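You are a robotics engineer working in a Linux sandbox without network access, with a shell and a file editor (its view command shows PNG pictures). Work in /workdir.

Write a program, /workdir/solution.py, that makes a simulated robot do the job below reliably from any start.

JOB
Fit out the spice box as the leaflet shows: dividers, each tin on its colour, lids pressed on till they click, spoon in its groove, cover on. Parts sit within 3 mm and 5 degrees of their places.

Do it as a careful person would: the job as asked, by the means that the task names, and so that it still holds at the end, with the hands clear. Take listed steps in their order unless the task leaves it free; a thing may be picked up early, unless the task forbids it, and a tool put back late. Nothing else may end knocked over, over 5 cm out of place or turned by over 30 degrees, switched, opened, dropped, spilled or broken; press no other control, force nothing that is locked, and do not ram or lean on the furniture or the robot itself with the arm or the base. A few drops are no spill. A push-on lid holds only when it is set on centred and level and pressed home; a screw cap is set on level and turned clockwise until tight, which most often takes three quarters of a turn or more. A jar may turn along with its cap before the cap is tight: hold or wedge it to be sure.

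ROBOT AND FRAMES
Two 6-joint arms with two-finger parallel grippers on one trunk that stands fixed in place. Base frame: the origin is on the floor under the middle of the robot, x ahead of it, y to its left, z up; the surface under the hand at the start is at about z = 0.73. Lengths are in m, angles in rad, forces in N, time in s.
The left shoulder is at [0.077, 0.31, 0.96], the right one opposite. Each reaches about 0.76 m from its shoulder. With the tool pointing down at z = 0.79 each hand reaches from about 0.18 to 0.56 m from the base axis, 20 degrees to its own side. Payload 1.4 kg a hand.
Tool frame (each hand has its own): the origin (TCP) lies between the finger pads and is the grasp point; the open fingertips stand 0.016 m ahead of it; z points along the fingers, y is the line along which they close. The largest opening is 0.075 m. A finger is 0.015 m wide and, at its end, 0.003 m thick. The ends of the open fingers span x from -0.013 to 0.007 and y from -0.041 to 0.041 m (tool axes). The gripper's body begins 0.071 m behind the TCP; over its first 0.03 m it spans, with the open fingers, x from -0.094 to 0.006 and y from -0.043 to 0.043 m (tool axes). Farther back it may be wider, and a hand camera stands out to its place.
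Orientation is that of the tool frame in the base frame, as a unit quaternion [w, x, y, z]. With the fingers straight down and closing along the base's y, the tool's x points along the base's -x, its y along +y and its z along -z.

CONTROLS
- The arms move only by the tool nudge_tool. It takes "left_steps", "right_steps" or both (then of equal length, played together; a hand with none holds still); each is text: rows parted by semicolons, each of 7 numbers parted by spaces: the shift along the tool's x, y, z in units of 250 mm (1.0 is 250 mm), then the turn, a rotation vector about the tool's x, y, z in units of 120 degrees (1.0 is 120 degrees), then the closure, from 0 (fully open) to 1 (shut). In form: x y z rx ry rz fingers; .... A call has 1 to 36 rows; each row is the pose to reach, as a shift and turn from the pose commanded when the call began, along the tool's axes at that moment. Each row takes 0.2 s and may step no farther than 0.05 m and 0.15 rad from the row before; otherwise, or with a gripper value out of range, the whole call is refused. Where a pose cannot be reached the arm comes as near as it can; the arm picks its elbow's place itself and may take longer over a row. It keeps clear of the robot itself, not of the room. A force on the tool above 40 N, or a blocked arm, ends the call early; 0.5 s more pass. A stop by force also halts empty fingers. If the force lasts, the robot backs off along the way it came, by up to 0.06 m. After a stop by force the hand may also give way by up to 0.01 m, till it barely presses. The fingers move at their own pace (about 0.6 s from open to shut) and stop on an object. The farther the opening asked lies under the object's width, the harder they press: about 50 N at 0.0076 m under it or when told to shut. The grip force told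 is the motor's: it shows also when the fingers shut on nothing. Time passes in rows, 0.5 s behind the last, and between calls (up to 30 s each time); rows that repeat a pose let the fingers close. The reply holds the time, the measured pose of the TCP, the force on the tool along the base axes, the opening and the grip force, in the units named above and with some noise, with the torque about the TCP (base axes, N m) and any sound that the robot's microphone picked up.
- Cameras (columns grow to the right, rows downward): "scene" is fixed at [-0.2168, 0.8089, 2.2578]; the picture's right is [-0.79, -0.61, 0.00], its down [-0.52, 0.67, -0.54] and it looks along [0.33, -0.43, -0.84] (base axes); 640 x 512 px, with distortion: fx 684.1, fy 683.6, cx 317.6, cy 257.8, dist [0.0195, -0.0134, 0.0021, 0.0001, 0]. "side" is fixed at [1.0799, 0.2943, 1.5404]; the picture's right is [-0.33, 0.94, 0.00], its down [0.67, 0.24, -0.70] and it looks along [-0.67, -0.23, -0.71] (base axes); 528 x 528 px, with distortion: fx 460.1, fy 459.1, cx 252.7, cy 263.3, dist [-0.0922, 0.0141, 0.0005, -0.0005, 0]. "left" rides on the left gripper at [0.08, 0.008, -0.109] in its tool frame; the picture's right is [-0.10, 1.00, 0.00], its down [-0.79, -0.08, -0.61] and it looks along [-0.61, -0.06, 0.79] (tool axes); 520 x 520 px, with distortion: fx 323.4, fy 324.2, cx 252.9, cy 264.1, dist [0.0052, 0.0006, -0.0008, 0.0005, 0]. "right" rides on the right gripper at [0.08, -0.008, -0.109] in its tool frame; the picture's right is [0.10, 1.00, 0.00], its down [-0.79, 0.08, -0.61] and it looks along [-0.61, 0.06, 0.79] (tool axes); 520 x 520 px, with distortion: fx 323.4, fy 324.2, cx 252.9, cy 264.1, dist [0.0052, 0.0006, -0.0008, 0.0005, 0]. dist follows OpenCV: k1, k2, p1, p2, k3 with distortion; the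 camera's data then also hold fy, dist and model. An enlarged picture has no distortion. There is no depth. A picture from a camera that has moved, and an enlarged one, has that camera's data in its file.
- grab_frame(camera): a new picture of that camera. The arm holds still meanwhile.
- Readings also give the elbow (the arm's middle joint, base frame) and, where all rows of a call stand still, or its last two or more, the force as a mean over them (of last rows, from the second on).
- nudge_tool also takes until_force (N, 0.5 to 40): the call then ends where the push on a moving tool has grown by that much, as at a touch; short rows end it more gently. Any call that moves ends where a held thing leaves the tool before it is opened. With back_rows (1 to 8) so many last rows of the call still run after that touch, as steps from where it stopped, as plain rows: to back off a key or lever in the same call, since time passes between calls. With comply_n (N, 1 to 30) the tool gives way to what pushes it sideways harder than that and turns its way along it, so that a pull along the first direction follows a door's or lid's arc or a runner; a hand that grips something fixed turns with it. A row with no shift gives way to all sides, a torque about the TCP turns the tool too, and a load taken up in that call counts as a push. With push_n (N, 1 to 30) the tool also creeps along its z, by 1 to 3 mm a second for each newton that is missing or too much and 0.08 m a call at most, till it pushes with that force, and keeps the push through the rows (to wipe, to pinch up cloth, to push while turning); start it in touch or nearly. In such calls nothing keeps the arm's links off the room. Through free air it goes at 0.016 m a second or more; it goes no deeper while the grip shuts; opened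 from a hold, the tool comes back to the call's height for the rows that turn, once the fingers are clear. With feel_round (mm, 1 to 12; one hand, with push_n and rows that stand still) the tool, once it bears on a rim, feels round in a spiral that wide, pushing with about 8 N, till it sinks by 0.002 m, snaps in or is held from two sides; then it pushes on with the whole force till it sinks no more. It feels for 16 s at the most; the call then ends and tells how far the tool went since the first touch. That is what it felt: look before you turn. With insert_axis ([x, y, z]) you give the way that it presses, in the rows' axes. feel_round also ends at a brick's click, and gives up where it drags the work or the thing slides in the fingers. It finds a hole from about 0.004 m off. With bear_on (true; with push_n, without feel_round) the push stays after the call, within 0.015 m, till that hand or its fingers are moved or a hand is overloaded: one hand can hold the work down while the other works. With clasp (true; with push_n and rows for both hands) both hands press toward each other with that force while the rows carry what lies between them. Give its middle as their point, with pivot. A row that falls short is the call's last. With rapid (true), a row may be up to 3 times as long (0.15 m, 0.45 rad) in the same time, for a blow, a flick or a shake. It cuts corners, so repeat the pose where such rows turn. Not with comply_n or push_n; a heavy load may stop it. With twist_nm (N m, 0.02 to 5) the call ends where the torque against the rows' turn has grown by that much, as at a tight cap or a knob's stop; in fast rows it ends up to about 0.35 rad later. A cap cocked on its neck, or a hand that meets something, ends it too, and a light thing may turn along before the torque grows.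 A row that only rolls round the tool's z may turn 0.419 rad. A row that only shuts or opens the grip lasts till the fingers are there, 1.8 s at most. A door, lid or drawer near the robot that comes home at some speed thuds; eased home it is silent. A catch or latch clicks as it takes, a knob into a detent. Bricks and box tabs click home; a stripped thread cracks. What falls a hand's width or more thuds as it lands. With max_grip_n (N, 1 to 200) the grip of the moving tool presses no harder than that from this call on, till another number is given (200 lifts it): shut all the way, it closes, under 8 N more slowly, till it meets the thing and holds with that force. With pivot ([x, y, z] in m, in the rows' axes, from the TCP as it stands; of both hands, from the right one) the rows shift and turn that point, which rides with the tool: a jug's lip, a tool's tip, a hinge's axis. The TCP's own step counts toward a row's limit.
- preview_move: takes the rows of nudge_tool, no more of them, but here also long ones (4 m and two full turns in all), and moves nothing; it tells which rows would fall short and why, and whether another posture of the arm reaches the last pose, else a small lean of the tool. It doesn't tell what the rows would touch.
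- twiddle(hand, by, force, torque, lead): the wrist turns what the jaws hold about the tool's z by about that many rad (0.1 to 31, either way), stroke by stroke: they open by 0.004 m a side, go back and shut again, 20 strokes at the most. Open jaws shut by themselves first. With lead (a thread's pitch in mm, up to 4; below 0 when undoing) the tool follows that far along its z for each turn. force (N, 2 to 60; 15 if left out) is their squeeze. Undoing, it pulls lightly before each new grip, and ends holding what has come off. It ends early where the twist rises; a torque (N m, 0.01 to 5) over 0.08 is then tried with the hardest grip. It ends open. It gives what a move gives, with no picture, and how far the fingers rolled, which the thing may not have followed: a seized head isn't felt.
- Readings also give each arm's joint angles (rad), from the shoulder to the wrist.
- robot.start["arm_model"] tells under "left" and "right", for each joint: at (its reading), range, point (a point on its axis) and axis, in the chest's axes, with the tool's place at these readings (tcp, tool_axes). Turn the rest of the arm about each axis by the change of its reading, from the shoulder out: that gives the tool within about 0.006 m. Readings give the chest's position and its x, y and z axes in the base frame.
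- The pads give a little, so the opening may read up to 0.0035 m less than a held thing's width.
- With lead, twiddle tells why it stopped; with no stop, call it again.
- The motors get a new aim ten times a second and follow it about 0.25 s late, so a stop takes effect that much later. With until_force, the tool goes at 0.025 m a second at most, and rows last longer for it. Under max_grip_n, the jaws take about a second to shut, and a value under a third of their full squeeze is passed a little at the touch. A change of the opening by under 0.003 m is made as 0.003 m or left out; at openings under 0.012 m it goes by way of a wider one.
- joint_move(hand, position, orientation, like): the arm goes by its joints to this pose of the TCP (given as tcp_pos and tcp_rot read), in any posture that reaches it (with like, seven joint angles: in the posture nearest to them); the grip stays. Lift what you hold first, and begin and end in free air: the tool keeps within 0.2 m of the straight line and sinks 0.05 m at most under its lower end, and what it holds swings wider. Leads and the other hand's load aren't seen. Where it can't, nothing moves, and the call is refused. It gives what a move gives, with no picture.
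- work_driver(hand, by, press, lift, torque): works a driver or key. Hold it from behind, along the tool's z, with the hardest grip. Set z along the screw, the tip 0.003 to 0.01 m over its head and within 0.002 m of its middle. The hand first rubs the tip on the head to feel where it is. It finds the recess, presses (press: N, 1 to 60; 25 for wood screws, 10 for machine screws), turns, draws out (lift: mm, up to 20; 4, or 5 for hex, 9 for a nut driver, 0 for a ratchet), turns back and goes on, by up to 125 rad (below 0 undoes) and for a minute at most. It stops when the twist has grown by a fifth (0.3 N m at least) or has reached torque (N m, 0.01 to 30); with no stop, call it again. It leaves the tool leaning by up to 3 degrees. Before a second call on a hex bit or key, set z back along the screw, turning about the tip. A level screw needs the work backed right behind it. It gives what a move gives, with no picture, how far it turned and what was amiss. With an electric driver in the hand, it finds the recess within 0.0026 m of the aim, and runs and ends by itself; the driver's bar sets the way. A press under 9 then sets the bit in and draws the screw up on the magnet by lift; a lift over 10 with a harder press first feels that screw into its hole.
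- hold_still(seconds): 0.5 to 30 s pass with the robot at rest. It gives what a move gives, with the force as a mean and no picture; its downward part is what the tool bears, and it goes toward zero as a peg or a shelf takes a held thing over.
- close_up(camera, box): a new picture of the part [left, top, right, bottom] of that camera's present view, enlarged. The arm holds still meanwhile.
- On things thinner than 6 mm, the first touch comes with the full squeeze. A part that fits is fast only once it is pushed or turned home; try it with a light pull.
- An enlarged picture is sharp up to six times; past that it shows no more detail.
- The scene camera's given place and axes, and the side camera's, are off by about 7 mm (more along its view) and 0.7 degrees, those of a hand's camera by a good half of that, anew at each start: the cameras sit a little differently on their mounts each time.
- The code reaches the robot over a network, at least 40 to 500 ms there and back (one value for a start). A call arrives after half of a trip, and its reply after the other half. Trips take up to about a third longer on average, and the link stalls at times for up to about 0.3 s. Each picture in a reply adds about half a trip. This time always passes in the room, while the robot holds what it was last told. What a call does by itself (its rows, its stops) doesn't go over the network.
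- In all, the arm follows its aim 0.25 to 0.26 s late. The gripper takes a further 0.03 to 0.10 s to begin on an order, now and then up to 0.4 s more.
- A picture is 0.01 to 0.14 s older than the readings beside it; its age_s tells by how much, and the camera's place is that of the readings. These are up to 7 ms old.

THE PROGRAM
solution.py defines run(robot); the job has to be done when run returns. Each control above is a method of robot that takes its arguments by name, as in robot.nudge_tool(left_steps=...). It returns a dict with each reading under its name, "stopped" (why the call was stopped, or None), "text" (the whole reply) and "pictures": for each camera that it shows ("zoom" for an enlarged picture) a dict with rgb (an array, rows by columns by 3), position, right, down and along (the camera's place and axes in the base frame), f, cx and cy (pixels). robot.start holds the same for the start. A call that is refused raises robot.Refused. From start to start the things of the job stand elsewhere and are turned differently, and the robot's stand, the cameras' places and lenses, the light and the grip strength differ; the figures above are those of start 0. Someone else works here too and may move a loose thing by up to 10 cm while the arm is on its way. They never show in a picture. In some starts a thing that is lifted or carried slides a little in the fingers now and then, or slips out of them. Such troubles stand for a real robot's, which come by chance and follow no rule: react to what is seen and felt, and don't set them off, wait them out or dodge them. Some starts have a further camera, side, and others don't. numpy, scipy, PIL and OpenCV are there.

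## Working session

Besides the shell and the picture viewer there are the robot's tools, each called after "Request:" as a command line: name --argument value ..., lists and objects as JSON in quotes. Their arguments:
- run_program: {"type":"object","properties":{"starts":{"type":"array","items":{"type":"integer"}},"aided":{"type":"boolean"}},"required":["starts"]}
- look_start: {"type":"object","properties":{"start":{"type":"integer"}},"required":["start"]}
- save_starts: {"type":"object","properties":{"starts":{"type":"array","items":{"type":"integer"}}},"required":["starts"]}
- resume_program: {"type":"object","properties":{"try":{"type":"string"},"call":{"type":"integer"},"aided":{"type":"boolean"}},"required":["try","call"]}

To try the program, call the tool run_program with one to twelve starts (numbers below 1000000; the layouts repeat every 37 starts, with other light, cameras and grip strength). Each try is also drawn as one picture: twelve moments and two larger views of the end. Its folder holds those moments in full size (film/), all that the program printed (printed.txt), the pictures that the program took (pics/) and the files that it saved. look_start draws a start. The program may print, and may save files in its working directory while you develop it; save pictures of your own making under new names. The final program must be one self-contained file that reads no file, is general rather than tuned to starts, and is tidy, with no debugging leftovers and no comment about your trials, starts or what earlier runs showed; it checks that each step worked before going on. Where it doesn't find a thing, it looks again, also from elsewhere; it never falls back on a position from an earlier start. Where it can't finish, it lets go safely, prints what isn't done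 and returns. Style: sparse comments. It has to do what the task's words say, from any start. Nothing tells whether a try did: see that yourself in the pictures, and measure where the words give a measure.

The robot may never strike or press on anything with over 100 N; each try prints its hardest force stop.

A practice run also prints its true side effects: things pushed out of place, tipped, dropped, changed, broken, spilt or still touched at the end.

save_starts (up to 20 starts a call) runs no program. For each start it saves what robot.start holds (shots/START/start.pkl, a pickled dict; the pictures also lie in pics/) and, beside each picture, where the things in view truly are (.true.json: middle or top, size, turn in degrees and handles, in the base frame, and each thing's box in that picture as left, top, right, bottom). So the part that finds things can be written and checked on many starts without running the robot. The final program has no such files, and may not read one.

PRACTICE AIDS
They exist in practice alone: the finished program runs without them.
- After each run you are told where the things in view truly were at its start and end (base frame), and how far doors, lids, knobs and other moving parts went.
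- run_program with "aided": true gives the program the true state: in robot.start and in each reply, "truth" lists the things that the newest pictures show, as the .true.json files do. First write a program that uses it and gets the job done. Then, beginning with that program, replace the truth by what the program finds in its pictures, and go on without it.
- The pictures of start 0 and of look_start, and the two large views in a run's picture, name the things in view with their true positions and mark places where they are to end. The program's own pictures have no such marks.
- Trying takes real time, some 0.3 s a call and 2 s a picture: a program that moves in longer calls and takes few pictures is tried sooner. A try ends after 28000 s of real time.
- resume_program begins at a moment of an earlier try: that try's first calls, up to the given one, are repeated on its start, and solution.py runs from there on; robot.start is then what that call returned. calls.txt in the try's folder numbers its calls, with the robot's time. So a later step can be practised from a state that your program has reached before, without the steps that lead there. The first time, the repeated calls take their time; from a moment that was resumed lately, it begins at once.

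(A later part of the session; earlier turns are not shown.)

Request:
run_program --starts '[111,112,113,114,116,117,118,120,121,125,126,127]'

```text
start 111: the program ran to its end; ended at 1259 s after 688 calls; force stops 0; side effects: none; picture: runs/050_start111/film.png
truly, at the start (base frame, m): spice box middle [0.515, 0.132, 0.749], turned -97.0 degrees; long divider middle [0.387, 0.411, 0.749], turned -75.0 degrees; short divider middle [0.355, 0.402, 0.749], turned -75.0 degrees; short divider middle [0.322, 0.393, 0.749], turned -75.0 degrees; cardamom tin middle [0.441, -0.033, 0.751], turned -157.0 degrees; ginger tin middle [0.277, -0.081, 0.751], turned -19.0 degrees; cinnamon tin middle [0.477, -0.176, 0.751], turned -102.0 degrees; cloves tin middle [0.352, -0.193, 0.751], turned 137.0 degrees; pepper tin middle [0.421, -0.284, 0.751], turned -115.0 degrees; fennel tin middle [0.362, -0.037, 0.751], turned 23.0 degrees; steel spice spoon middle [0.339, 0.245, 0.733], turned 124.0 degrees; spice box cover middle [0.528, 0.37, 0.768], turned -88.0 degrees; tin lid middle [0.555, -0.028, 0.742], turned 154.0 degrees; tin lid middle [0.39, -0.114, 0.742], turned -167.0 degrees; tin lid middle [0.335, -0.327, 0.742], turned -169.0 degrees; tin lid middle [0.687, -0.237, 0.742], turned -78.0 degrees
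truly, at the end (base frame, m): spice box middle [0.515, 0.132, 0.749], turned -97.0 degrees; long divider middle [0.533, 0.13, 0.753], turned -97.0 degrees; short divider middle [0.529, 0.101, 0.753], turned 173.0 degrees; short divider middle [0.537, 0.16, 0.753], turned 173.0 degrees; cardamom tin middle [0.569, 0.186, 0.761], turned -162.0 degrees; ginger tin middle [0.564, 0.127, 0.761], turned 13.0 degrees; cinnamon tin middle [0.556, 0.067, 0.761], turned -75.0 degrees; cloves tin middle [0.51, 0.193, 0.761], turned 161.0 degrees; pepper tin middle [0.504, 0.135, 0.761], turned -33.0 degrees; fennel tin middle [0.498, 0.075, 0.761], turned 17.0 degrees; steel spice spoon middle [0.455, 0.142, 0.763], turned -97.0 degrees; spice box cover middle [0.514, 0.133, 0.798], turned -97.0 degrees; tin lid middle [0.504, 0.135, 0.787], turned 162.0 degrees; tin lid middle [0.51, 0.193, 0.787], turned -129.0 degrees; tin lid middle [0.569, 0.186, 0.787], turned -85.0 degrees; tin lid middle [0.564, 0.127, 0.787], turned -10.0 degrees
The spice box is fitted out and covered.

start 112: the program ran to its end; ended at 502 s after 259 calls; force stops 1, the hardest at 40 N; side effects: none; picture: runs/050_start112/film.png
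truly, at the start (base frame, m): spice box middle [0.448, 0.074, 0.749], turned -177.0 degrees; long divider middle [0.336, 0.344, 0.749], turned -87.0 degrees; short divider middle [0.302, 0.342, 0.749], turned -87.0 degrees; short divider middle [0.268, 0.34, 0.749], turned -87.0 degrees; cardamom tin middle [0.376, -0.207, 0.751], turned -11.0 degrees; ginger tin middle [0.472, -0.19, 0.751], turned 28.0 degrees; cinnamon tin middle [0.281, -0.232, 0.751], turned -40.0 degrees; cloves tin middle [0.364, -0.342, 0.751], turned -94.0 degrees; pepper tin middle [0.29, -0.15, 0.751], turned -70.0 degrees; fennel tin middle [0.368, -0.069, 0.751], turned -44.0 degrees; steel spice spoon middle [0.293, 0.036, 0.744], turned -90.0 degrees; spice box cover middle [0.465, 0.409, 0.768], turned -92.0 degrees; tin lid middle [0.462, -0.07, 0.742], turned -87.0 degrees; tin lid middle [0.266, -0.371, 0.742], turned -5.0 degrees; tin lid middle [0.457, -0.362, 0.742], turned -34.0 degrees; tin lid middle [0.534, -0.099, 0.742], turned -85.0 degrees
truly, at the end (base frame, m): spice box middle [0.476, 0.057, 0.749], turned -173.0 degrees; long divider middle [0.478, 0.039, 0.753], turned -173.0 degrees; short divider middle [0.302, 0.342, 0.749], turned -87.0 degrees; short divider middle [0.269, 0.34, 0.749], turned -87.0 degrees; cardamom tin middle [0.376, -0.207, 0.751], turned -11.0 degrees; ginger tin middle [0.472, -0.19, 0.751], turned 28.0 degrees; cinnamon tin middle [0.281, -0.232, 0.751], turned -40.0 degrees; cloves tin middle [0.364, -0.342, 0.751], turned -94.0 degrees; pepper tin middle [0.29, -0.15, 0.751], turned -70.0 degrees; fennel tin middle [0.368, -0.069, 0.751], turned -44.0 degrees; steel spice spoon middle [0.293, 0.036, 0.744], turned -90.0 degrees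; spice box cover middle [0.465, 0.409, 0.768], turned -92.0 degrees; tin lid middle [0.462, -0.07, 0.742], turned -87.0 degrees; tin lid middle [0.266, -0.371, 0.742], turned -5.0 degrees; tin lid middle [0.457, -0.362, 0.742], turned -34.0 degrees; tin lid middle [0.534, -0.099, 0.742], turned -85.0 degrees
Stopped: the short divider could not be put in its place.
Not done: short divider, short divider, red tin, yellow tin, green tin, blue tin, black tin, purple tin, lid, lid, lid, lid, lid, lid, spoon, cover.

start 113: the program ran to its end; ended at 1366 s after 427 calls; force stops 0; side effects: none; picture: runs/050_start113/film.png
truly, at the start (base frame, m): spice box middle [0.377, 0.14, 0.749], turned -90.0 degrees; long divider middle [0.359, 0.451, 0.749], turned -67.0 degrees; short divider middle [0.328, 0.438, 0.749], turned -67.0 degrees; short divider middle [0.297, 0.424, 0.749], turned -67.0 degrees; cardamom tin middle [0.573, -0.213, 0.751], turned 155.0 degrees; ginger tin middle [0.181, -0.108, 0.751], turned 129.0 degrees; cinnamon tin middle [0.191, 0.007, 0.751], turned 16.0 degrees; cloves tin middle [0.339, -0.122, 0.751], turned -8.0 degrees; pepper tin middle [0.242, -0.325, 0.751], turned -89.0 degrees; fennel tin middle [0.329, -0.216, 0.751], turned 3.0 degrees; steel spice spoon middle [0.227, 0.284, 0.733], turned 110.0 degrees; spice box cover middle [0.557, 0.491, 0.768], turned 90.0 degrees; tin lid middle [0.352, -0.047, 0.742], turned -109.0 degrees; tin lid middle [0.445, -0.109, 0.742], turned -142.0 degrees; tin lid middle [0.273, -0.037, 0.742], turned -107.0 degrees; tin lid middle [0.491, -0.015, 0.742], turned 30.0 degrees
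truly, at the end (base frame, m): spice box middle [0.377, 0.14, 0.749], turned -90.0 degrees; long divider middle [0.395, 0.14, 0.753], turned 90.0 degrees; short divider middle [0.395, 0.11, 0.753], turned -180.0 degrees; short divider middle [0.395, 0.17, 0.753], turned -180.0 degrees; cardamom tin middle [0.425, 0.201, 0.761], turned -118.0 degrees; ginger tin middle [0.427, 0.14, 0.761], turned 8.0 degrees; cinnamon tin middle [0.425, 0.08, 0.761], turned -89.0 degrees; cloves tin middle [0.339, -0.122, 0.751], turned -8.0 degrees; pepper tin middle [0.288, -0.416, 0.751], turned -88.0 degrees; fennel tin middle [0.364, 0.08, 0.761], turned 34.0 degrees; steel spice spoon middle [0.227, 0.284, 0.733], turned 110.0 degrees; spice box cover middle [0.557, 0.491, 0.768], turned 90.0 degrees; tin lid middle [0.354, -0.047, 0.742], turned -109.0 degrees; tin lid middle [0.445, -0.109, 0.742], turned -142.0 degrees; tin lid middle [0.269, -0.035, 0.742], turned -107.0 degrees; tin lid middle [0.491, -0.015, 0.742], turned 30.0 degrees
Stopped: the black tin could not be put in its place.
Not done: black tin, purple tin, lid, lid, lid, lid, lid, lid, spoon, cover.

start 114: the program ran to its end; ended at 1269 s after 696 calls; force stops 0; side effects: none; picture: runs/050_start114/film.png
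truly, at the start (base frame, m): spice box middle [0.477, 0.09, 0.749], turned -90.0 degrees; long divider middle [0.389, 0.352, 0.749], turned -81.0 degrees; short divider middle [0.356, 0.347, 0.749], turned -81.0 degrees; short divider middle [0.322, 0.342, 0.749], turned -81.0 degrees; cardamom tin middle [0.448, -0.384, 0.751], turned -5.0 degrees; ginger tin middle [0.326, -0.01, 0.751], turned -125.0 degrees; cinnamon tin middle [0.435, -0.19, 0.751], turned 177.0 degrees; cloves tin middle [0.312, -0.254, 0.751], turned -123.0 degrees; pepper tin middle [0.381, -0.107, 0.751], turned -37.0 degrees; fennel tin middle [0.463, -0.259, 0.751], turned 92.0 degrees; steel spice spoon middle [0.486, -0.057, 0.733], turned 163.0 degrees; spice box cover middle [0.551, 0.431, 0.768], turned -178.0 degrees; tin lid middle [0.338, -0.38, 0.742], turned -9.0 degrees; tin lid middle [0.54, -0.2, 0.742], turned -116.0 degrees; tin lid middle [0.532, -0.352, 0.742], turned -12.0 degrees; tin lid middle [0.599, -0.091, 0.742], turned -86.0 degrees
truly, at the end (base frame, m): spice box middle [0.477, 0.09, 0.749], turned -90.0 degrees; long divider middle [0.495, 0.09, 0.753], turned 90.0 degrees; short divider middle [0.495, 0.059, 0.753], turned 180.0 degrees; short divider middle [0.495, 0.12, 0.753], turned -180.0 degrees; cardamom tin middle [0.526, 0.149, 0.761], turned 156.0 degrees; ginger tin middle [0.525, 0.09, 0.761], turned -109.0 degrees; cinnamon tin middle [0.525, 0.03, 0.761], turned -153.0 degrees; cloves tin middle [0.465, 0.15, 0.761], turned -92.0 degrees; pepper tin middle [0.465, 0.089, 0.761], turned -8.0 degrees; fennel tin middle [0.464, 0.029, 0.761], turned 134.0 degrees; steel spice spoon middle [0.417, 0.09, 0.763], turned -90.0 degrees; spice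 box cover middle [0.476, 0.091, 0.798], turned 90.0 degrees; tin lid middle [0.464, 0.029, 0.787], turned 51.0 degrees; tin lid middle [0.525, 0.03, 0.787], turned -101.0 degrees; tin lid middle [0.465, 0.089, 0.787], turned 33.0 degrees; tin lid middle [0.525, 0.09, 0.787], turned 81.0 degrees
The spice box is fitted out and covered.

start 116: the program ran to its end; ended at 1390 s after 671 calls; force stops 0; side effects: none; picture: runs/050_start116/film.png
truly, at the start (base frame, m): spice box middle [0.473, 0.16, 0.749], turned -96.0 degrees; long divider middle [0.325, 0.288, 0.749], turned -73.0 degrees; short divider middle [0.292, 0.279, 0.749], turned -73.0 degrees; short divider middle [0.26, 0.269, 0.749], turned -73.0 degrees; cardamom tin middle [0.275, -0.311, 0.751], turned -150.0 degrees; ginger tin middle [0.256, -0.001, 0.751], turned 146.0 degrees; cinnamon tin middle [0.381, -0.163, 0.751], turned 91.0 degrees; cloves tin middle [0.398, -0.277, 0.751], turned 118.0 degrees; pepper tin middle [0.274, -0.173, 0.751], turned -116.0 degrees; fennel tin middle [0.347, -0.014, 0.751], turned -60.0 degrees; steel spice spoon middle [0.308, 0.105, 0.733], turned 60.0 degrees; spice box cover middle [0.478, 0.406, 0.768], turned -95.0 degrees; tin lid middle [0.454, -0.123, 0.742], turned -155.0 degrees; tin lid middle [0.659, -0.147, 0.742], turned -122.0 degrees; tin lid middle [0.45, -0.024, 0.742], turned -48.0 degrees; tin lid middle [0.546, -0.014, 0.742], turned 87.0 degrees
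truly, at the end (base frame, m): spice box middle [0.473, 0.16, 0.749], turned -96.0 degrees; long divider middle [0.491, 0.158, 0.753], turned -96.0 degrees; short divider middle [0.488, 0.128, 0.753], turned -6.0 degrees; short divider middle [0.494, 0.188, 0.753], turned -6.0 degrees; cardamom tin middle [0.529, 0.214, 0.761], turned 9.0 degrees; ginger tin middle [0.522, 0.154, 0.761], turned -160.0 degrees; cinnamon tin middle [0.514, 0.095, 0.761], turned 114.0 degrees; cloves tin middle [0.468, 0.22, 0.761], turned 158.0 degrees; pepper tin middle [0.462, 0.162, 0.761], turned -92.0 degrees; fennel tin middle [0.455, 0.102, 0.761], turned -68.0 degrees; steel spice spoon middle [0.413, 0.166, 0.763], turned -96.0 degrees; spice box cover middle [0.472, 0.161, 0.798], turned -96.0 degrees; tin lid middle [0.522, 0.154, 0.787], turned -130.0 degrees; tin lid middle [0.462, 0.162, 0.787], turned -69.0 degrees; tin lid middle [0.468, 0.22, 0.787], turned -10.0 degrees; tin lid middle [0.529, 0.214, 0.787], turned 95.0 degrees
The spice box is fitted out and covered.

start 117: the program ran to its end; ended at 1775 s after 715 calls; force stops 0; side effects: none; picture: runs/050_start117/film.png
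truly, at the start (base frame, m): spice box middle [0.473, 0.098, 0.749], turned -102.0 degrees; long divider middle [0.333, 0.312, 0.749], turned -97.0 degrees; short divider middle [0.299, 0.315, 0.749], turned -97.0 degrees; short divider middle [0.266, 0.319, 0.749], turned -97.0 degrees; cardamom tin middle [0.362, -0.156, 0.751], turned -65.0 degrees; ginger tin middle [0.275, -0.072, 0.751], turned 45.0 degrees; cinnamon tin middle [0.275, -0.234, 0.751], turned -77.0 degrees; cloves tin middle [0.354, -0.376, 0.751], turned 160.0 degrees; pepper tin middle [0.267, -0.352, 0.751], turned 65.0 degrees; fennel tin middle [0.369, -0.067, 0.751], turned -11.0 degrees; steel spice spoon middle [0.276, 0.129, 0.74], turned -103.0 degrees; spice box cover middle [0.482, 0.386, 0.768], turned 83.0 degrees; tin lid middle [0.45, -0.085, 0.742], turned -90.0 degrees; tin lid middle [0.566, -0.153, 0.742], turned -91.0 degrees; tin lid middle [0.355, -0.277, 0.742], turned 117.0 degrees; tin lid middle [0.533, -0.069, 0.742], turned -52.0 degrees
truly, at the end (base frame, m): spice box middle [0.473, 0.098, 0.749], turned -102.0 degrees; long divider middle [0.491, 0.094, 0.753], turned -102.0 degrees; short divider middle [0.484, 0.065, 0.753], turned 168.0 degrees; short divider middle [0.497, 0.123, 0.753], turned 168.0 degrees; cardamom tin middle [0.532, 0.145, 0.761], turned -61.0 degrees; ginger tin middle [0.52, 0.087, 0.761], turned 98.0 degrees; cinnamon tin middle [0.508, 0.03, 0.761], turned -122.0 degrees; cloves tin middle [0.474, 0.158, 0.761], turned -155.0 degrees; pepper tin middle [0.462, 0.101, 0.761], turned -148.0 degrees; fennel tin middle [0.45, 0.041, 0.761], turned -20.0 degrees; steel spice spoon middle [0.409, 0.111, 0.763], turned -102.0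 degrees; spice box cover middle [0.482, 0.386, 0.768], turned 83.0 degrees; tin lid middle [0.474, 0.158, 0.787], turned -73.0 degrees; tin lid middle [0.52, 0.087, 0.787], turned 152.0 degrees; tin lid middle [0.45, 0.041, 0.787], turned 165.0 degrees; tin lid middle [0.532, 0.145, 0.787], turned -18.0 degrees
Stopped: the spoon could not be put in its place.
Not done: spoon, cover.

start 118: the program ran to its end; ended at 1091 s after 587 calls; force stops 0; side effects: none; picture: runs/050_start118/film.png
truly, at the start (base frame, m): spice box middle [0.422, 0.081, 0.749], turned -91.0 degrees; long divider middle [0.326, 0.34, 0.749], turned -93.0 degrees; short divider middle [0.292, 0.342, 0.749], turned -93.0 degrees; short divider middle [0.258, 0.343, 0.749], turned -93.0 degrees; cardamom tin middle [0.544, -0.075, 0.751], turned 96.0 degrees; ginger tin middle [0.283, -0.016, 0.751], turned -25.0 degrees; cinnamon tin middle [0.271, -0.231, 0.751], turned 18.0 degrees; cloves tin middle [0.346, -0.348, 0.751], turned 19.0 degrees; pepper tin middle [0.295, -0.106, 0.751], turned 71.0 degrees; fennel tin middle [0.465, -0.106, 0.751], turned 73.0 degrees; steel spice spoon middle [0.271, 0.18, 0.739], turned -91.0 degrees; spice box cover middle [0.479, 0.325, 0.768], turned -84.0 degrees; tin lid middle [0.555, -0.004, 0.742], turned -2.0 degrees; tin lid middle [0.345, -0.219, 0.742], turned -91.0 degrees; tin lid middle [0.548, -0.154, 0.742], turned -28.0 degrees; tin lid middle [0.65, -0.269, 0.742], turned -67.0 degrees
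truly, at the end (base frame, m): spice box middle [0.422, 0.081, 0.749], turned -91.0 degrees; long divider middle [0.44, 0.08, 0.753], turned 89.0 degrees; short divider middle [0.44, 0.051, 0.753], turned 179.0 degrees; short divider middle [0.44, 0.111, 0.753], turned 179.0 degrees; cardamom tin middle [0.471, 0.141, 0.761], turned -130.0 degrees; ginger tin middle [0.47, 0.081, 0.761], turned -13.0 degrees; cinnamon tin middle [0.469, 0.022, 0.761], turned 2.0 degrees; cloves tin middle [0.411, 0.141, 0.761], turned 109.0 degrees; pepper tin middle [0.409, 0.082, 0.761], turned 156.0 degrees; fennel tin middle [0.409, 0.022, 0.761], turned 86.0 degrees; steel spice spoon middle [0.362, 0.082, 0.763], turned -91.0 degrees; spice box cover middle [0.421, 0.082, 0.798], turned -91.0 degrees; tin lid middle [0.471, 0.141, 0.787], turned 14.0 degrees; tin lid middle [0.409, 0.022, 0.787], turned 45.0 degrees; tin lid middle [0.409, 0.082, 0.787], turned 2.0 degrees; tin lid middle [0.47, 0.081, 0.787], turned -23.0 degrees
The spice box is fitted out and covered.

start 120: the program ran to its end; ended at 1337 s after 723 calls; force stops 0; side effects: none; picture: runs/050_start120/film.png
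truly, at the start (base frame, m): spice box middle [0.485, 0.14, 0.749], turned -93.0 degrees; long divider middle [0.4, 0.407, 0.749], turned -98.0 degrees; short divider middle [0.366, 0.411, 0.749], turned -98.0 degrees; short divider middle [0.333, 0.416, 0.749], turned -98.0 degrees; cardamom tin middle [0.612, -0.316, 0.751], turned -9.0 degrees; ginger tin middle [0.316, -0.022, 0.751], turned -56.0 degrees; cinnamon tin middle [0.597, -0.032, 0.751], turned 133.0 degrees; cloves tin middle [0.509, -0.027, 0.751], turned -59.0 degrees; pepper tin middle [0.371, -0.154, 0.751], turned -114.0 degrees; fennel tin middle [0.399, -0.039, 0.751], turned -77.0 degrees; steel spice spoon middle [0.312, 0.27, 0.733], turned -47.0 degrees; spice box cover middle [0.53, 0.419, 0.768], turned -91.0 degrees; tin lid middle [0.687, -0.221, 0.742], turned 71.0 degrees; tin lid middle [0.657, -0.143, 0.742], turned -90.0 degrees; tin lid middle [0.489, -0.239, 0.742], turned -65.0 degrees; tin lid middle [0.387, -0.241, 0.742], turned 72.0 degrees
truly, at the end (base frame, m): spice box middle [0.485, 0.14, 0.749], turned -93.0 degrees; long divider middle [0.504, 0.139, 0.753], turned 87.0 degrees; short divider middle [0.502, 0.109, 0.753], turned 177.0 degrees; short divider middle [0.505, 0.169, 0.753], turned 177.0 degrees; cardamom tin middle [0.536, 0.197, 0.761], turned 124.0 degrees; ginger tin middle [0.534, 0.138, 0.761], turned -44.0 degrees; cinnamon tin middle [0.531, 0.077, 0.761], turned 148.0 degrees; cloves tin middle [0.476, 0.201, 0.761], turned -77.0 degrees; pepper tin middle [0.474, 0.141, 0.761], turned -56.0 degrees; fennel tin middle [0.469, 0.081, 0.761], turned -80.0 degrees; steel spice spoon middle [0.425, 0.144, 0.763], turned -94.0 degrees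; spice box cover middle [0.484, 0.14, 0.798], turned 87.0 degrees; tin lid middle [0.536, 0.197, 0.787], turned 53.0 degrees; tin lid middle [0.534, 0.138, 0.787], turned -32.0 degrees; tin lid middle [0.531, 0.077, 0.787], turned -24.0 degrees; tin lid middle [0.469, 0.081, 0.787], turned 100.0 degrees
The spice box is fitted out and covered.

start 121: the program ran to its end; ended at 1366 s after 682 calls; force stops 0; side effects: none; picture: runs/050_start121/film.png
truly, at the start (base frame, m): spice box middle [0.456, 0.161, 0.749], turned -90.0 degrees; long divider middle [0.377, 0.395, 0.749], turned -95.0 degrees; short divider middle [0.343, 0.398, 0.749], turned -95.0 degrees; short divider middle [0.309, 0.401, 0.749], turned -95.0 degrees; cardamom tin middle [0.331, -0.12, 0.751], turned -104.0 degrees; ginger tin middle [0.613, -0.029, 0.751], turned 88.0 degrees; cinnamon tin middle [0.329, -0.236, 0.751], turned -170.0 degrees; cloves tin middle [0.575, -0.109, 0.751], turned 17.0 degrees; pepper tin middle [0.375, -0.02, 0.751], turned -75.0 degrees; fennel tin middle [0.319, 0.268, 0.751], turned 7.0 degrees; steel spice spoon middle [0.328, 0.104, 0.742], turned -101.0 degrees; spice box cover middle [0.521, 0.434, 0.768], turned -95.0 degrees; tin lid middle [0.544, -0.017, 0.742], turned -83.0 degrees; tin lid middle [0.422, -0.156, 0.742], turned -81.0 degrees; tin lid middle [0.493, -0.263, 0.742], turned -44.0 degrees; tin lid middle [0.607, 0.232, 0.742], turned -168.0 degrees
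truly, at the end (base frame, m): spice box middle [0.456, 0.161, 0.749], turned -90.0 degrees; long divider middle [0.474, 0.161, 0.753], turned 90.0 degrees; short divider middle [0.475, 0.131, 0.753], turned -180.0 degrees; short divider middle [0.474, 0.191, 0.753], turned 0.0 degrees; cardamom tin middle [0.502, 0.222, 0.761], turned -1.0 degrees; ginger tin middle [0.506, 0.161, 0.761], turned 148.0 degrees; cinnamon tin middle [0.505, 0.102, 0.761], turned -142.0 degrees; cloves tin middle [0.444, 0.221, 0.761], turned 46.0 degrees; pepper tin middle [0.443, 0.161, 0.761], turned -32.0 degrees; fennel tin middle [0.443, 0.1, 0.761], turned -26.0 degrees; steel spice spoon middle [0.396, 0.16, 0.763], turned -89.0 degrees; spice box cover middle [0.455, 0.162, 0.798], turned -89.0 degrees; tin lid middle [0.506, 0.161, 0.787], turned -83.0 degrees; tin lid middle [0.502, 0.222, 0.787], turned -110.0 degrees; tin lid middle [0.443, 0.1, 0.787], turned -1.0 degrees; tin lid middle [0.444, 0.221, 0.787], turned -170.0 degrees
The spice box is fitted out and covered.

start 125: the program ran to its end; ended at 1801 s after 831 calls; force stops 0; side effects: none; picture: runs/050_start125/film.png
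truly, at the start (base frame, m): spice box middle [0.51, 0.151, 0.749], turned -96.0 degrees; long divider middle [0.404, 0.414, 0.749], turned -111.0 degrees; short divider middle [0.372, 0.426, 0.749], turned -111.0 degrees; short divider middle [0.341, 0.438, 0.749], turned -111.0 degrees; cardamom tin middle [0.607, -0.191, 0.751], turned -129.0 degrees; ginger tin middle [0.355, -0.009, 0.751], turned 64.0 degrees; cinnamon tin middle [0.444, -0.348, 0.751], turned 75.0 degrees; cloves tin middle [0.317, -0.229, 0.751], turned 75.0 degrees; pepper tin middle [0.296, -0.098, 0.751], turned -87.0 degrees; fennel tin middle [0.409, -0.103, 0.751], turned -109.0 degrees; steel spice spoon middle [0.323, 0.211, 0.733], turned -112.0 degrees; spice box cover middle [0.637, 0.468, 0.768], turned 87.0 degrees; tin lid middle [0.466, -0.011, 0.742], turned -107.0 degrees; tin lid middle [0.483, -0.11, 0.742], turned -95.0 degrees; tin lid middle [0.451, -0.268, 0.742], turned 93.0 degrees; tin lid middle [0.553, -0.031, 0.742], turned 108.0 degrees
truly, at the end (base frame, m): spice box middle [0.51, 0.151, 0.749], turned -96.0 degrees; long divider middle [0.529, 0.149, 0.753], turned -96.0 degrees; short divider middle [0.525, 0.119, 0.753], turned 174.0 degrees; short divider middle [0.531, 0.179, 0.753], turned 174.0 degrees; cardamom tin middle [0.565, 0.206, 0.761], turned -101.0 degrees; ginger tin middle [0.558, 0.145, 0.761], turned 91.0 degrees; cinnamon tin middle [0.553, 0.086, 0.761], turned 38.0 degrees; cloves tin middle [0.504, 0.211, 0.761], turned 101.0 degrees; pepper tin middle [0.499, 0.152, 0.761], turned -32.0 degrees; fennel tin middle [0.493, 0.092, 0.761], turned -112.0 degrees; steel spice spoon middle [0.454, 0.156, 0.763], turned -96.0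 degrees; spice box cover middle [0.637, 0.468, 0.768], turned 87.0 degrees; tin lid middle [0.504, 0.211, 0.787], turned -66.0 degrees; tin lid middle [0.499, 0.152, 0.787], turned -71.0 degrees; tin lid middle [0.558, 0.145, 0.787], turned 147.0 degrees; tin lid middle [0.565, 0.206, 0.787], turned 134.0 degrees
Stopped: the spoon could not be put in its place.
Not done: spoon, cover.

start 126: the program ran to its end; ended at 1409 s after 713 calls; force stops 0; side effects: none; picture: runs/050_start126/film.png
truly, at the start (base frame, m): spice box middle [0.474, 0.153, 0.749], turned -86.0 degrees; long divider middle [0.344, 0.375, 0.749], turned -90.0 degrees; short divider middle [0.31, 0.375, 0.749], turned -90.0 degrees; short divider middle [0.276, 0.375, 0.749], turned -90.0 degrees; cardamom tin middle [0.483, -0.182, 0.751], turned -91.0 degrees; ginger tin middle [0.275, -0.327, 0.751], turned 157.0 degrees; cinnamon tin middle [0.283, 0.044, 0.751], turned -16.0 degrees; cloves tin middle [0.468, -0.263, 0.751], turned 56.0 degrees; pepper tin middle [0.273, -0.15, 0.751], turned -147.0 degrees; fennel tin middle [0.264, -0.033, 0.751], turned -160.0 degrees; steel spice spoon middle [0.246, 0.369, 0.733], turned 89.0 degrees; spice box cover middle [0.471, 0.406, 0.768], turned 85.0 degrees; tin lid middle [0.356, -0.017, 0.742], turned 80.0 degrees; tin lid middle [0.466, -0.004, 0.742], turned 68.0 degrees; tin lid middle [0.571, -0.147, 0.742], turned -108.0 degrees; tin lid middle [0.471, -0.081, 0.742], turned 93.0 degrees
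truly, at the end (base frame, m): spice box middle [0.474, 0.153, 0.749], turned -86.0 degrees; long divider middle [0.493, 0.155, 0.753], turned 94.0 degrees; short divider middle [0.495, 0.125, 0.753], turned -176.0 degrees; short divider middle [0.49, 0.185, 0.753], turned -176.0 degrees; cardamom tin middle [0.518, 0.216, 0.761], turned 33.0 degrees; ginger tin middle [0.524, 0.158, 0.761], turned -60.0 degrees; cinnamon tin middle [0.527, 0.097, 0.761], turned 2.0 degrees; cloves tin middle [0.457, 0.212, 0.761], turned 91.0 degrees; pepper tin middle [0.463, 0.154, 0.761], turned -98.0 degrees; fennel tin middle [0.469, 0.093, 0.761], turned -137.0 degrees; steel spice spoon middle [0.412, 0.149, 0.763], turned -86.0 degrees; spice box cover middle [0.473, 0.154, 0.798], turned 94.0 degrees; tin lid middle [0.457, 0.212, 0.787], turned 116.0 degrees; tin lid middle [0.463, 0.154, 0.787], turned 72.0 degrees; tin lid middle [0.524, 0.158, 0.787], turned -163.0 degrees; tin lid middle [0.518, 0.216, 0.787], turned 127.0 degrees
The spice box is fitted out and covered.

start 127: the program ran to its end; ended at 1511 s after 624 calls; force stops 0; side effects: none; picture: runs/050_start127/film.png
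truly, at the start (base frame, m): spice box middle [0.358, 0.154, 0.749], turned -96.0 degrees; long divider middle [0.281, 0.395, 0.749], turned -85.0 degrees; short divider middle [0.247, 0.392, 0.749], turned -85.0 degrees; short divider middle [0.213, 0.389, 0.749], turned -85.0 degrees; cardamom tin middle [0.375, -0.335, 0.751], turned -44.0 degrees; ginger tin middle [0.188, 0.016, 0.751], turned 66.0 degrees; cinnamon tin middle [0.342, -0.025, 0.751], turned 29.0 degrees; cloves tin middle [0.392, -0.243, 0.751], turned 45.0 degrees; pepper tin middle [0.243, -0.195, 0.751], turned 89.0 degrees; fennel tin middle [0.245, -0.073, 0.751], turned -78.0 degrees; steel spice spoon middle [0.204, 0.257, 0.733], turned -126.0 degrees; spice box cover middle [0.429, 0.438, 0.768], turned -86.0 degrees; tin lid middle [0.515, -0.292, 0.742], turned -6.0 degrees; tin lid middle [0.367, -0.137, 0.742], turned -66.0 degrees; tin lid middle [0.238, -0.333, 0.742], turned -115.0 degrees; tin lid middle [0.429, -0.026, 0.742], turned -43.0 degrees
truly, at the end (base frame, m): spice box middle [0.358, 0.154, 0.749], turned -96.0 degrees; long divider middle [0.376, 0.153, 0.753], turned 84.0 degrees; short divider middle [0.372, 0.123, 0.753], turned 174.0 degrees; short divider middle [0.379, 0.183, 0.753], turned -6.0 degrees; cardamom tin middle [0.411, 0.208, 0.761], turned 86.0 degrees; ginger tin middle [0.406, 0.15, 0.761], turned 72.0 degrees; cinnamon tin middle [0.399, 0.091, 0.761], turned 23.0 degrees; cloves tin middle [0.351, 0.215, 0.761], turned 69.0 degrees; pepper tin middle [0.346, 0.156, 0.761], turned 54.0 degrees; fennel tin middle [0.339, 0.097, 0.761], turned -71.0 degrees; steel spice spoon middle [0.296, 0.161, 0.763], turned -96.0 degrees; spice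 box cover middle [0.357, 0.155, 0.798], turned -96.0 degrees; tin lid middle [0.339, 0.097, 0.787], turned 49.0 degrees; tin lid middle [0.411, 0.208, 0.787], turned -11.0 degrees; tin lid middle [0.399, 0.091, 0.787], turned 180.0 degrees; tin lid middle [0.351, 0.215, 0.787], turned 87.0 degrees
The spice box is fitted out and covered.
```

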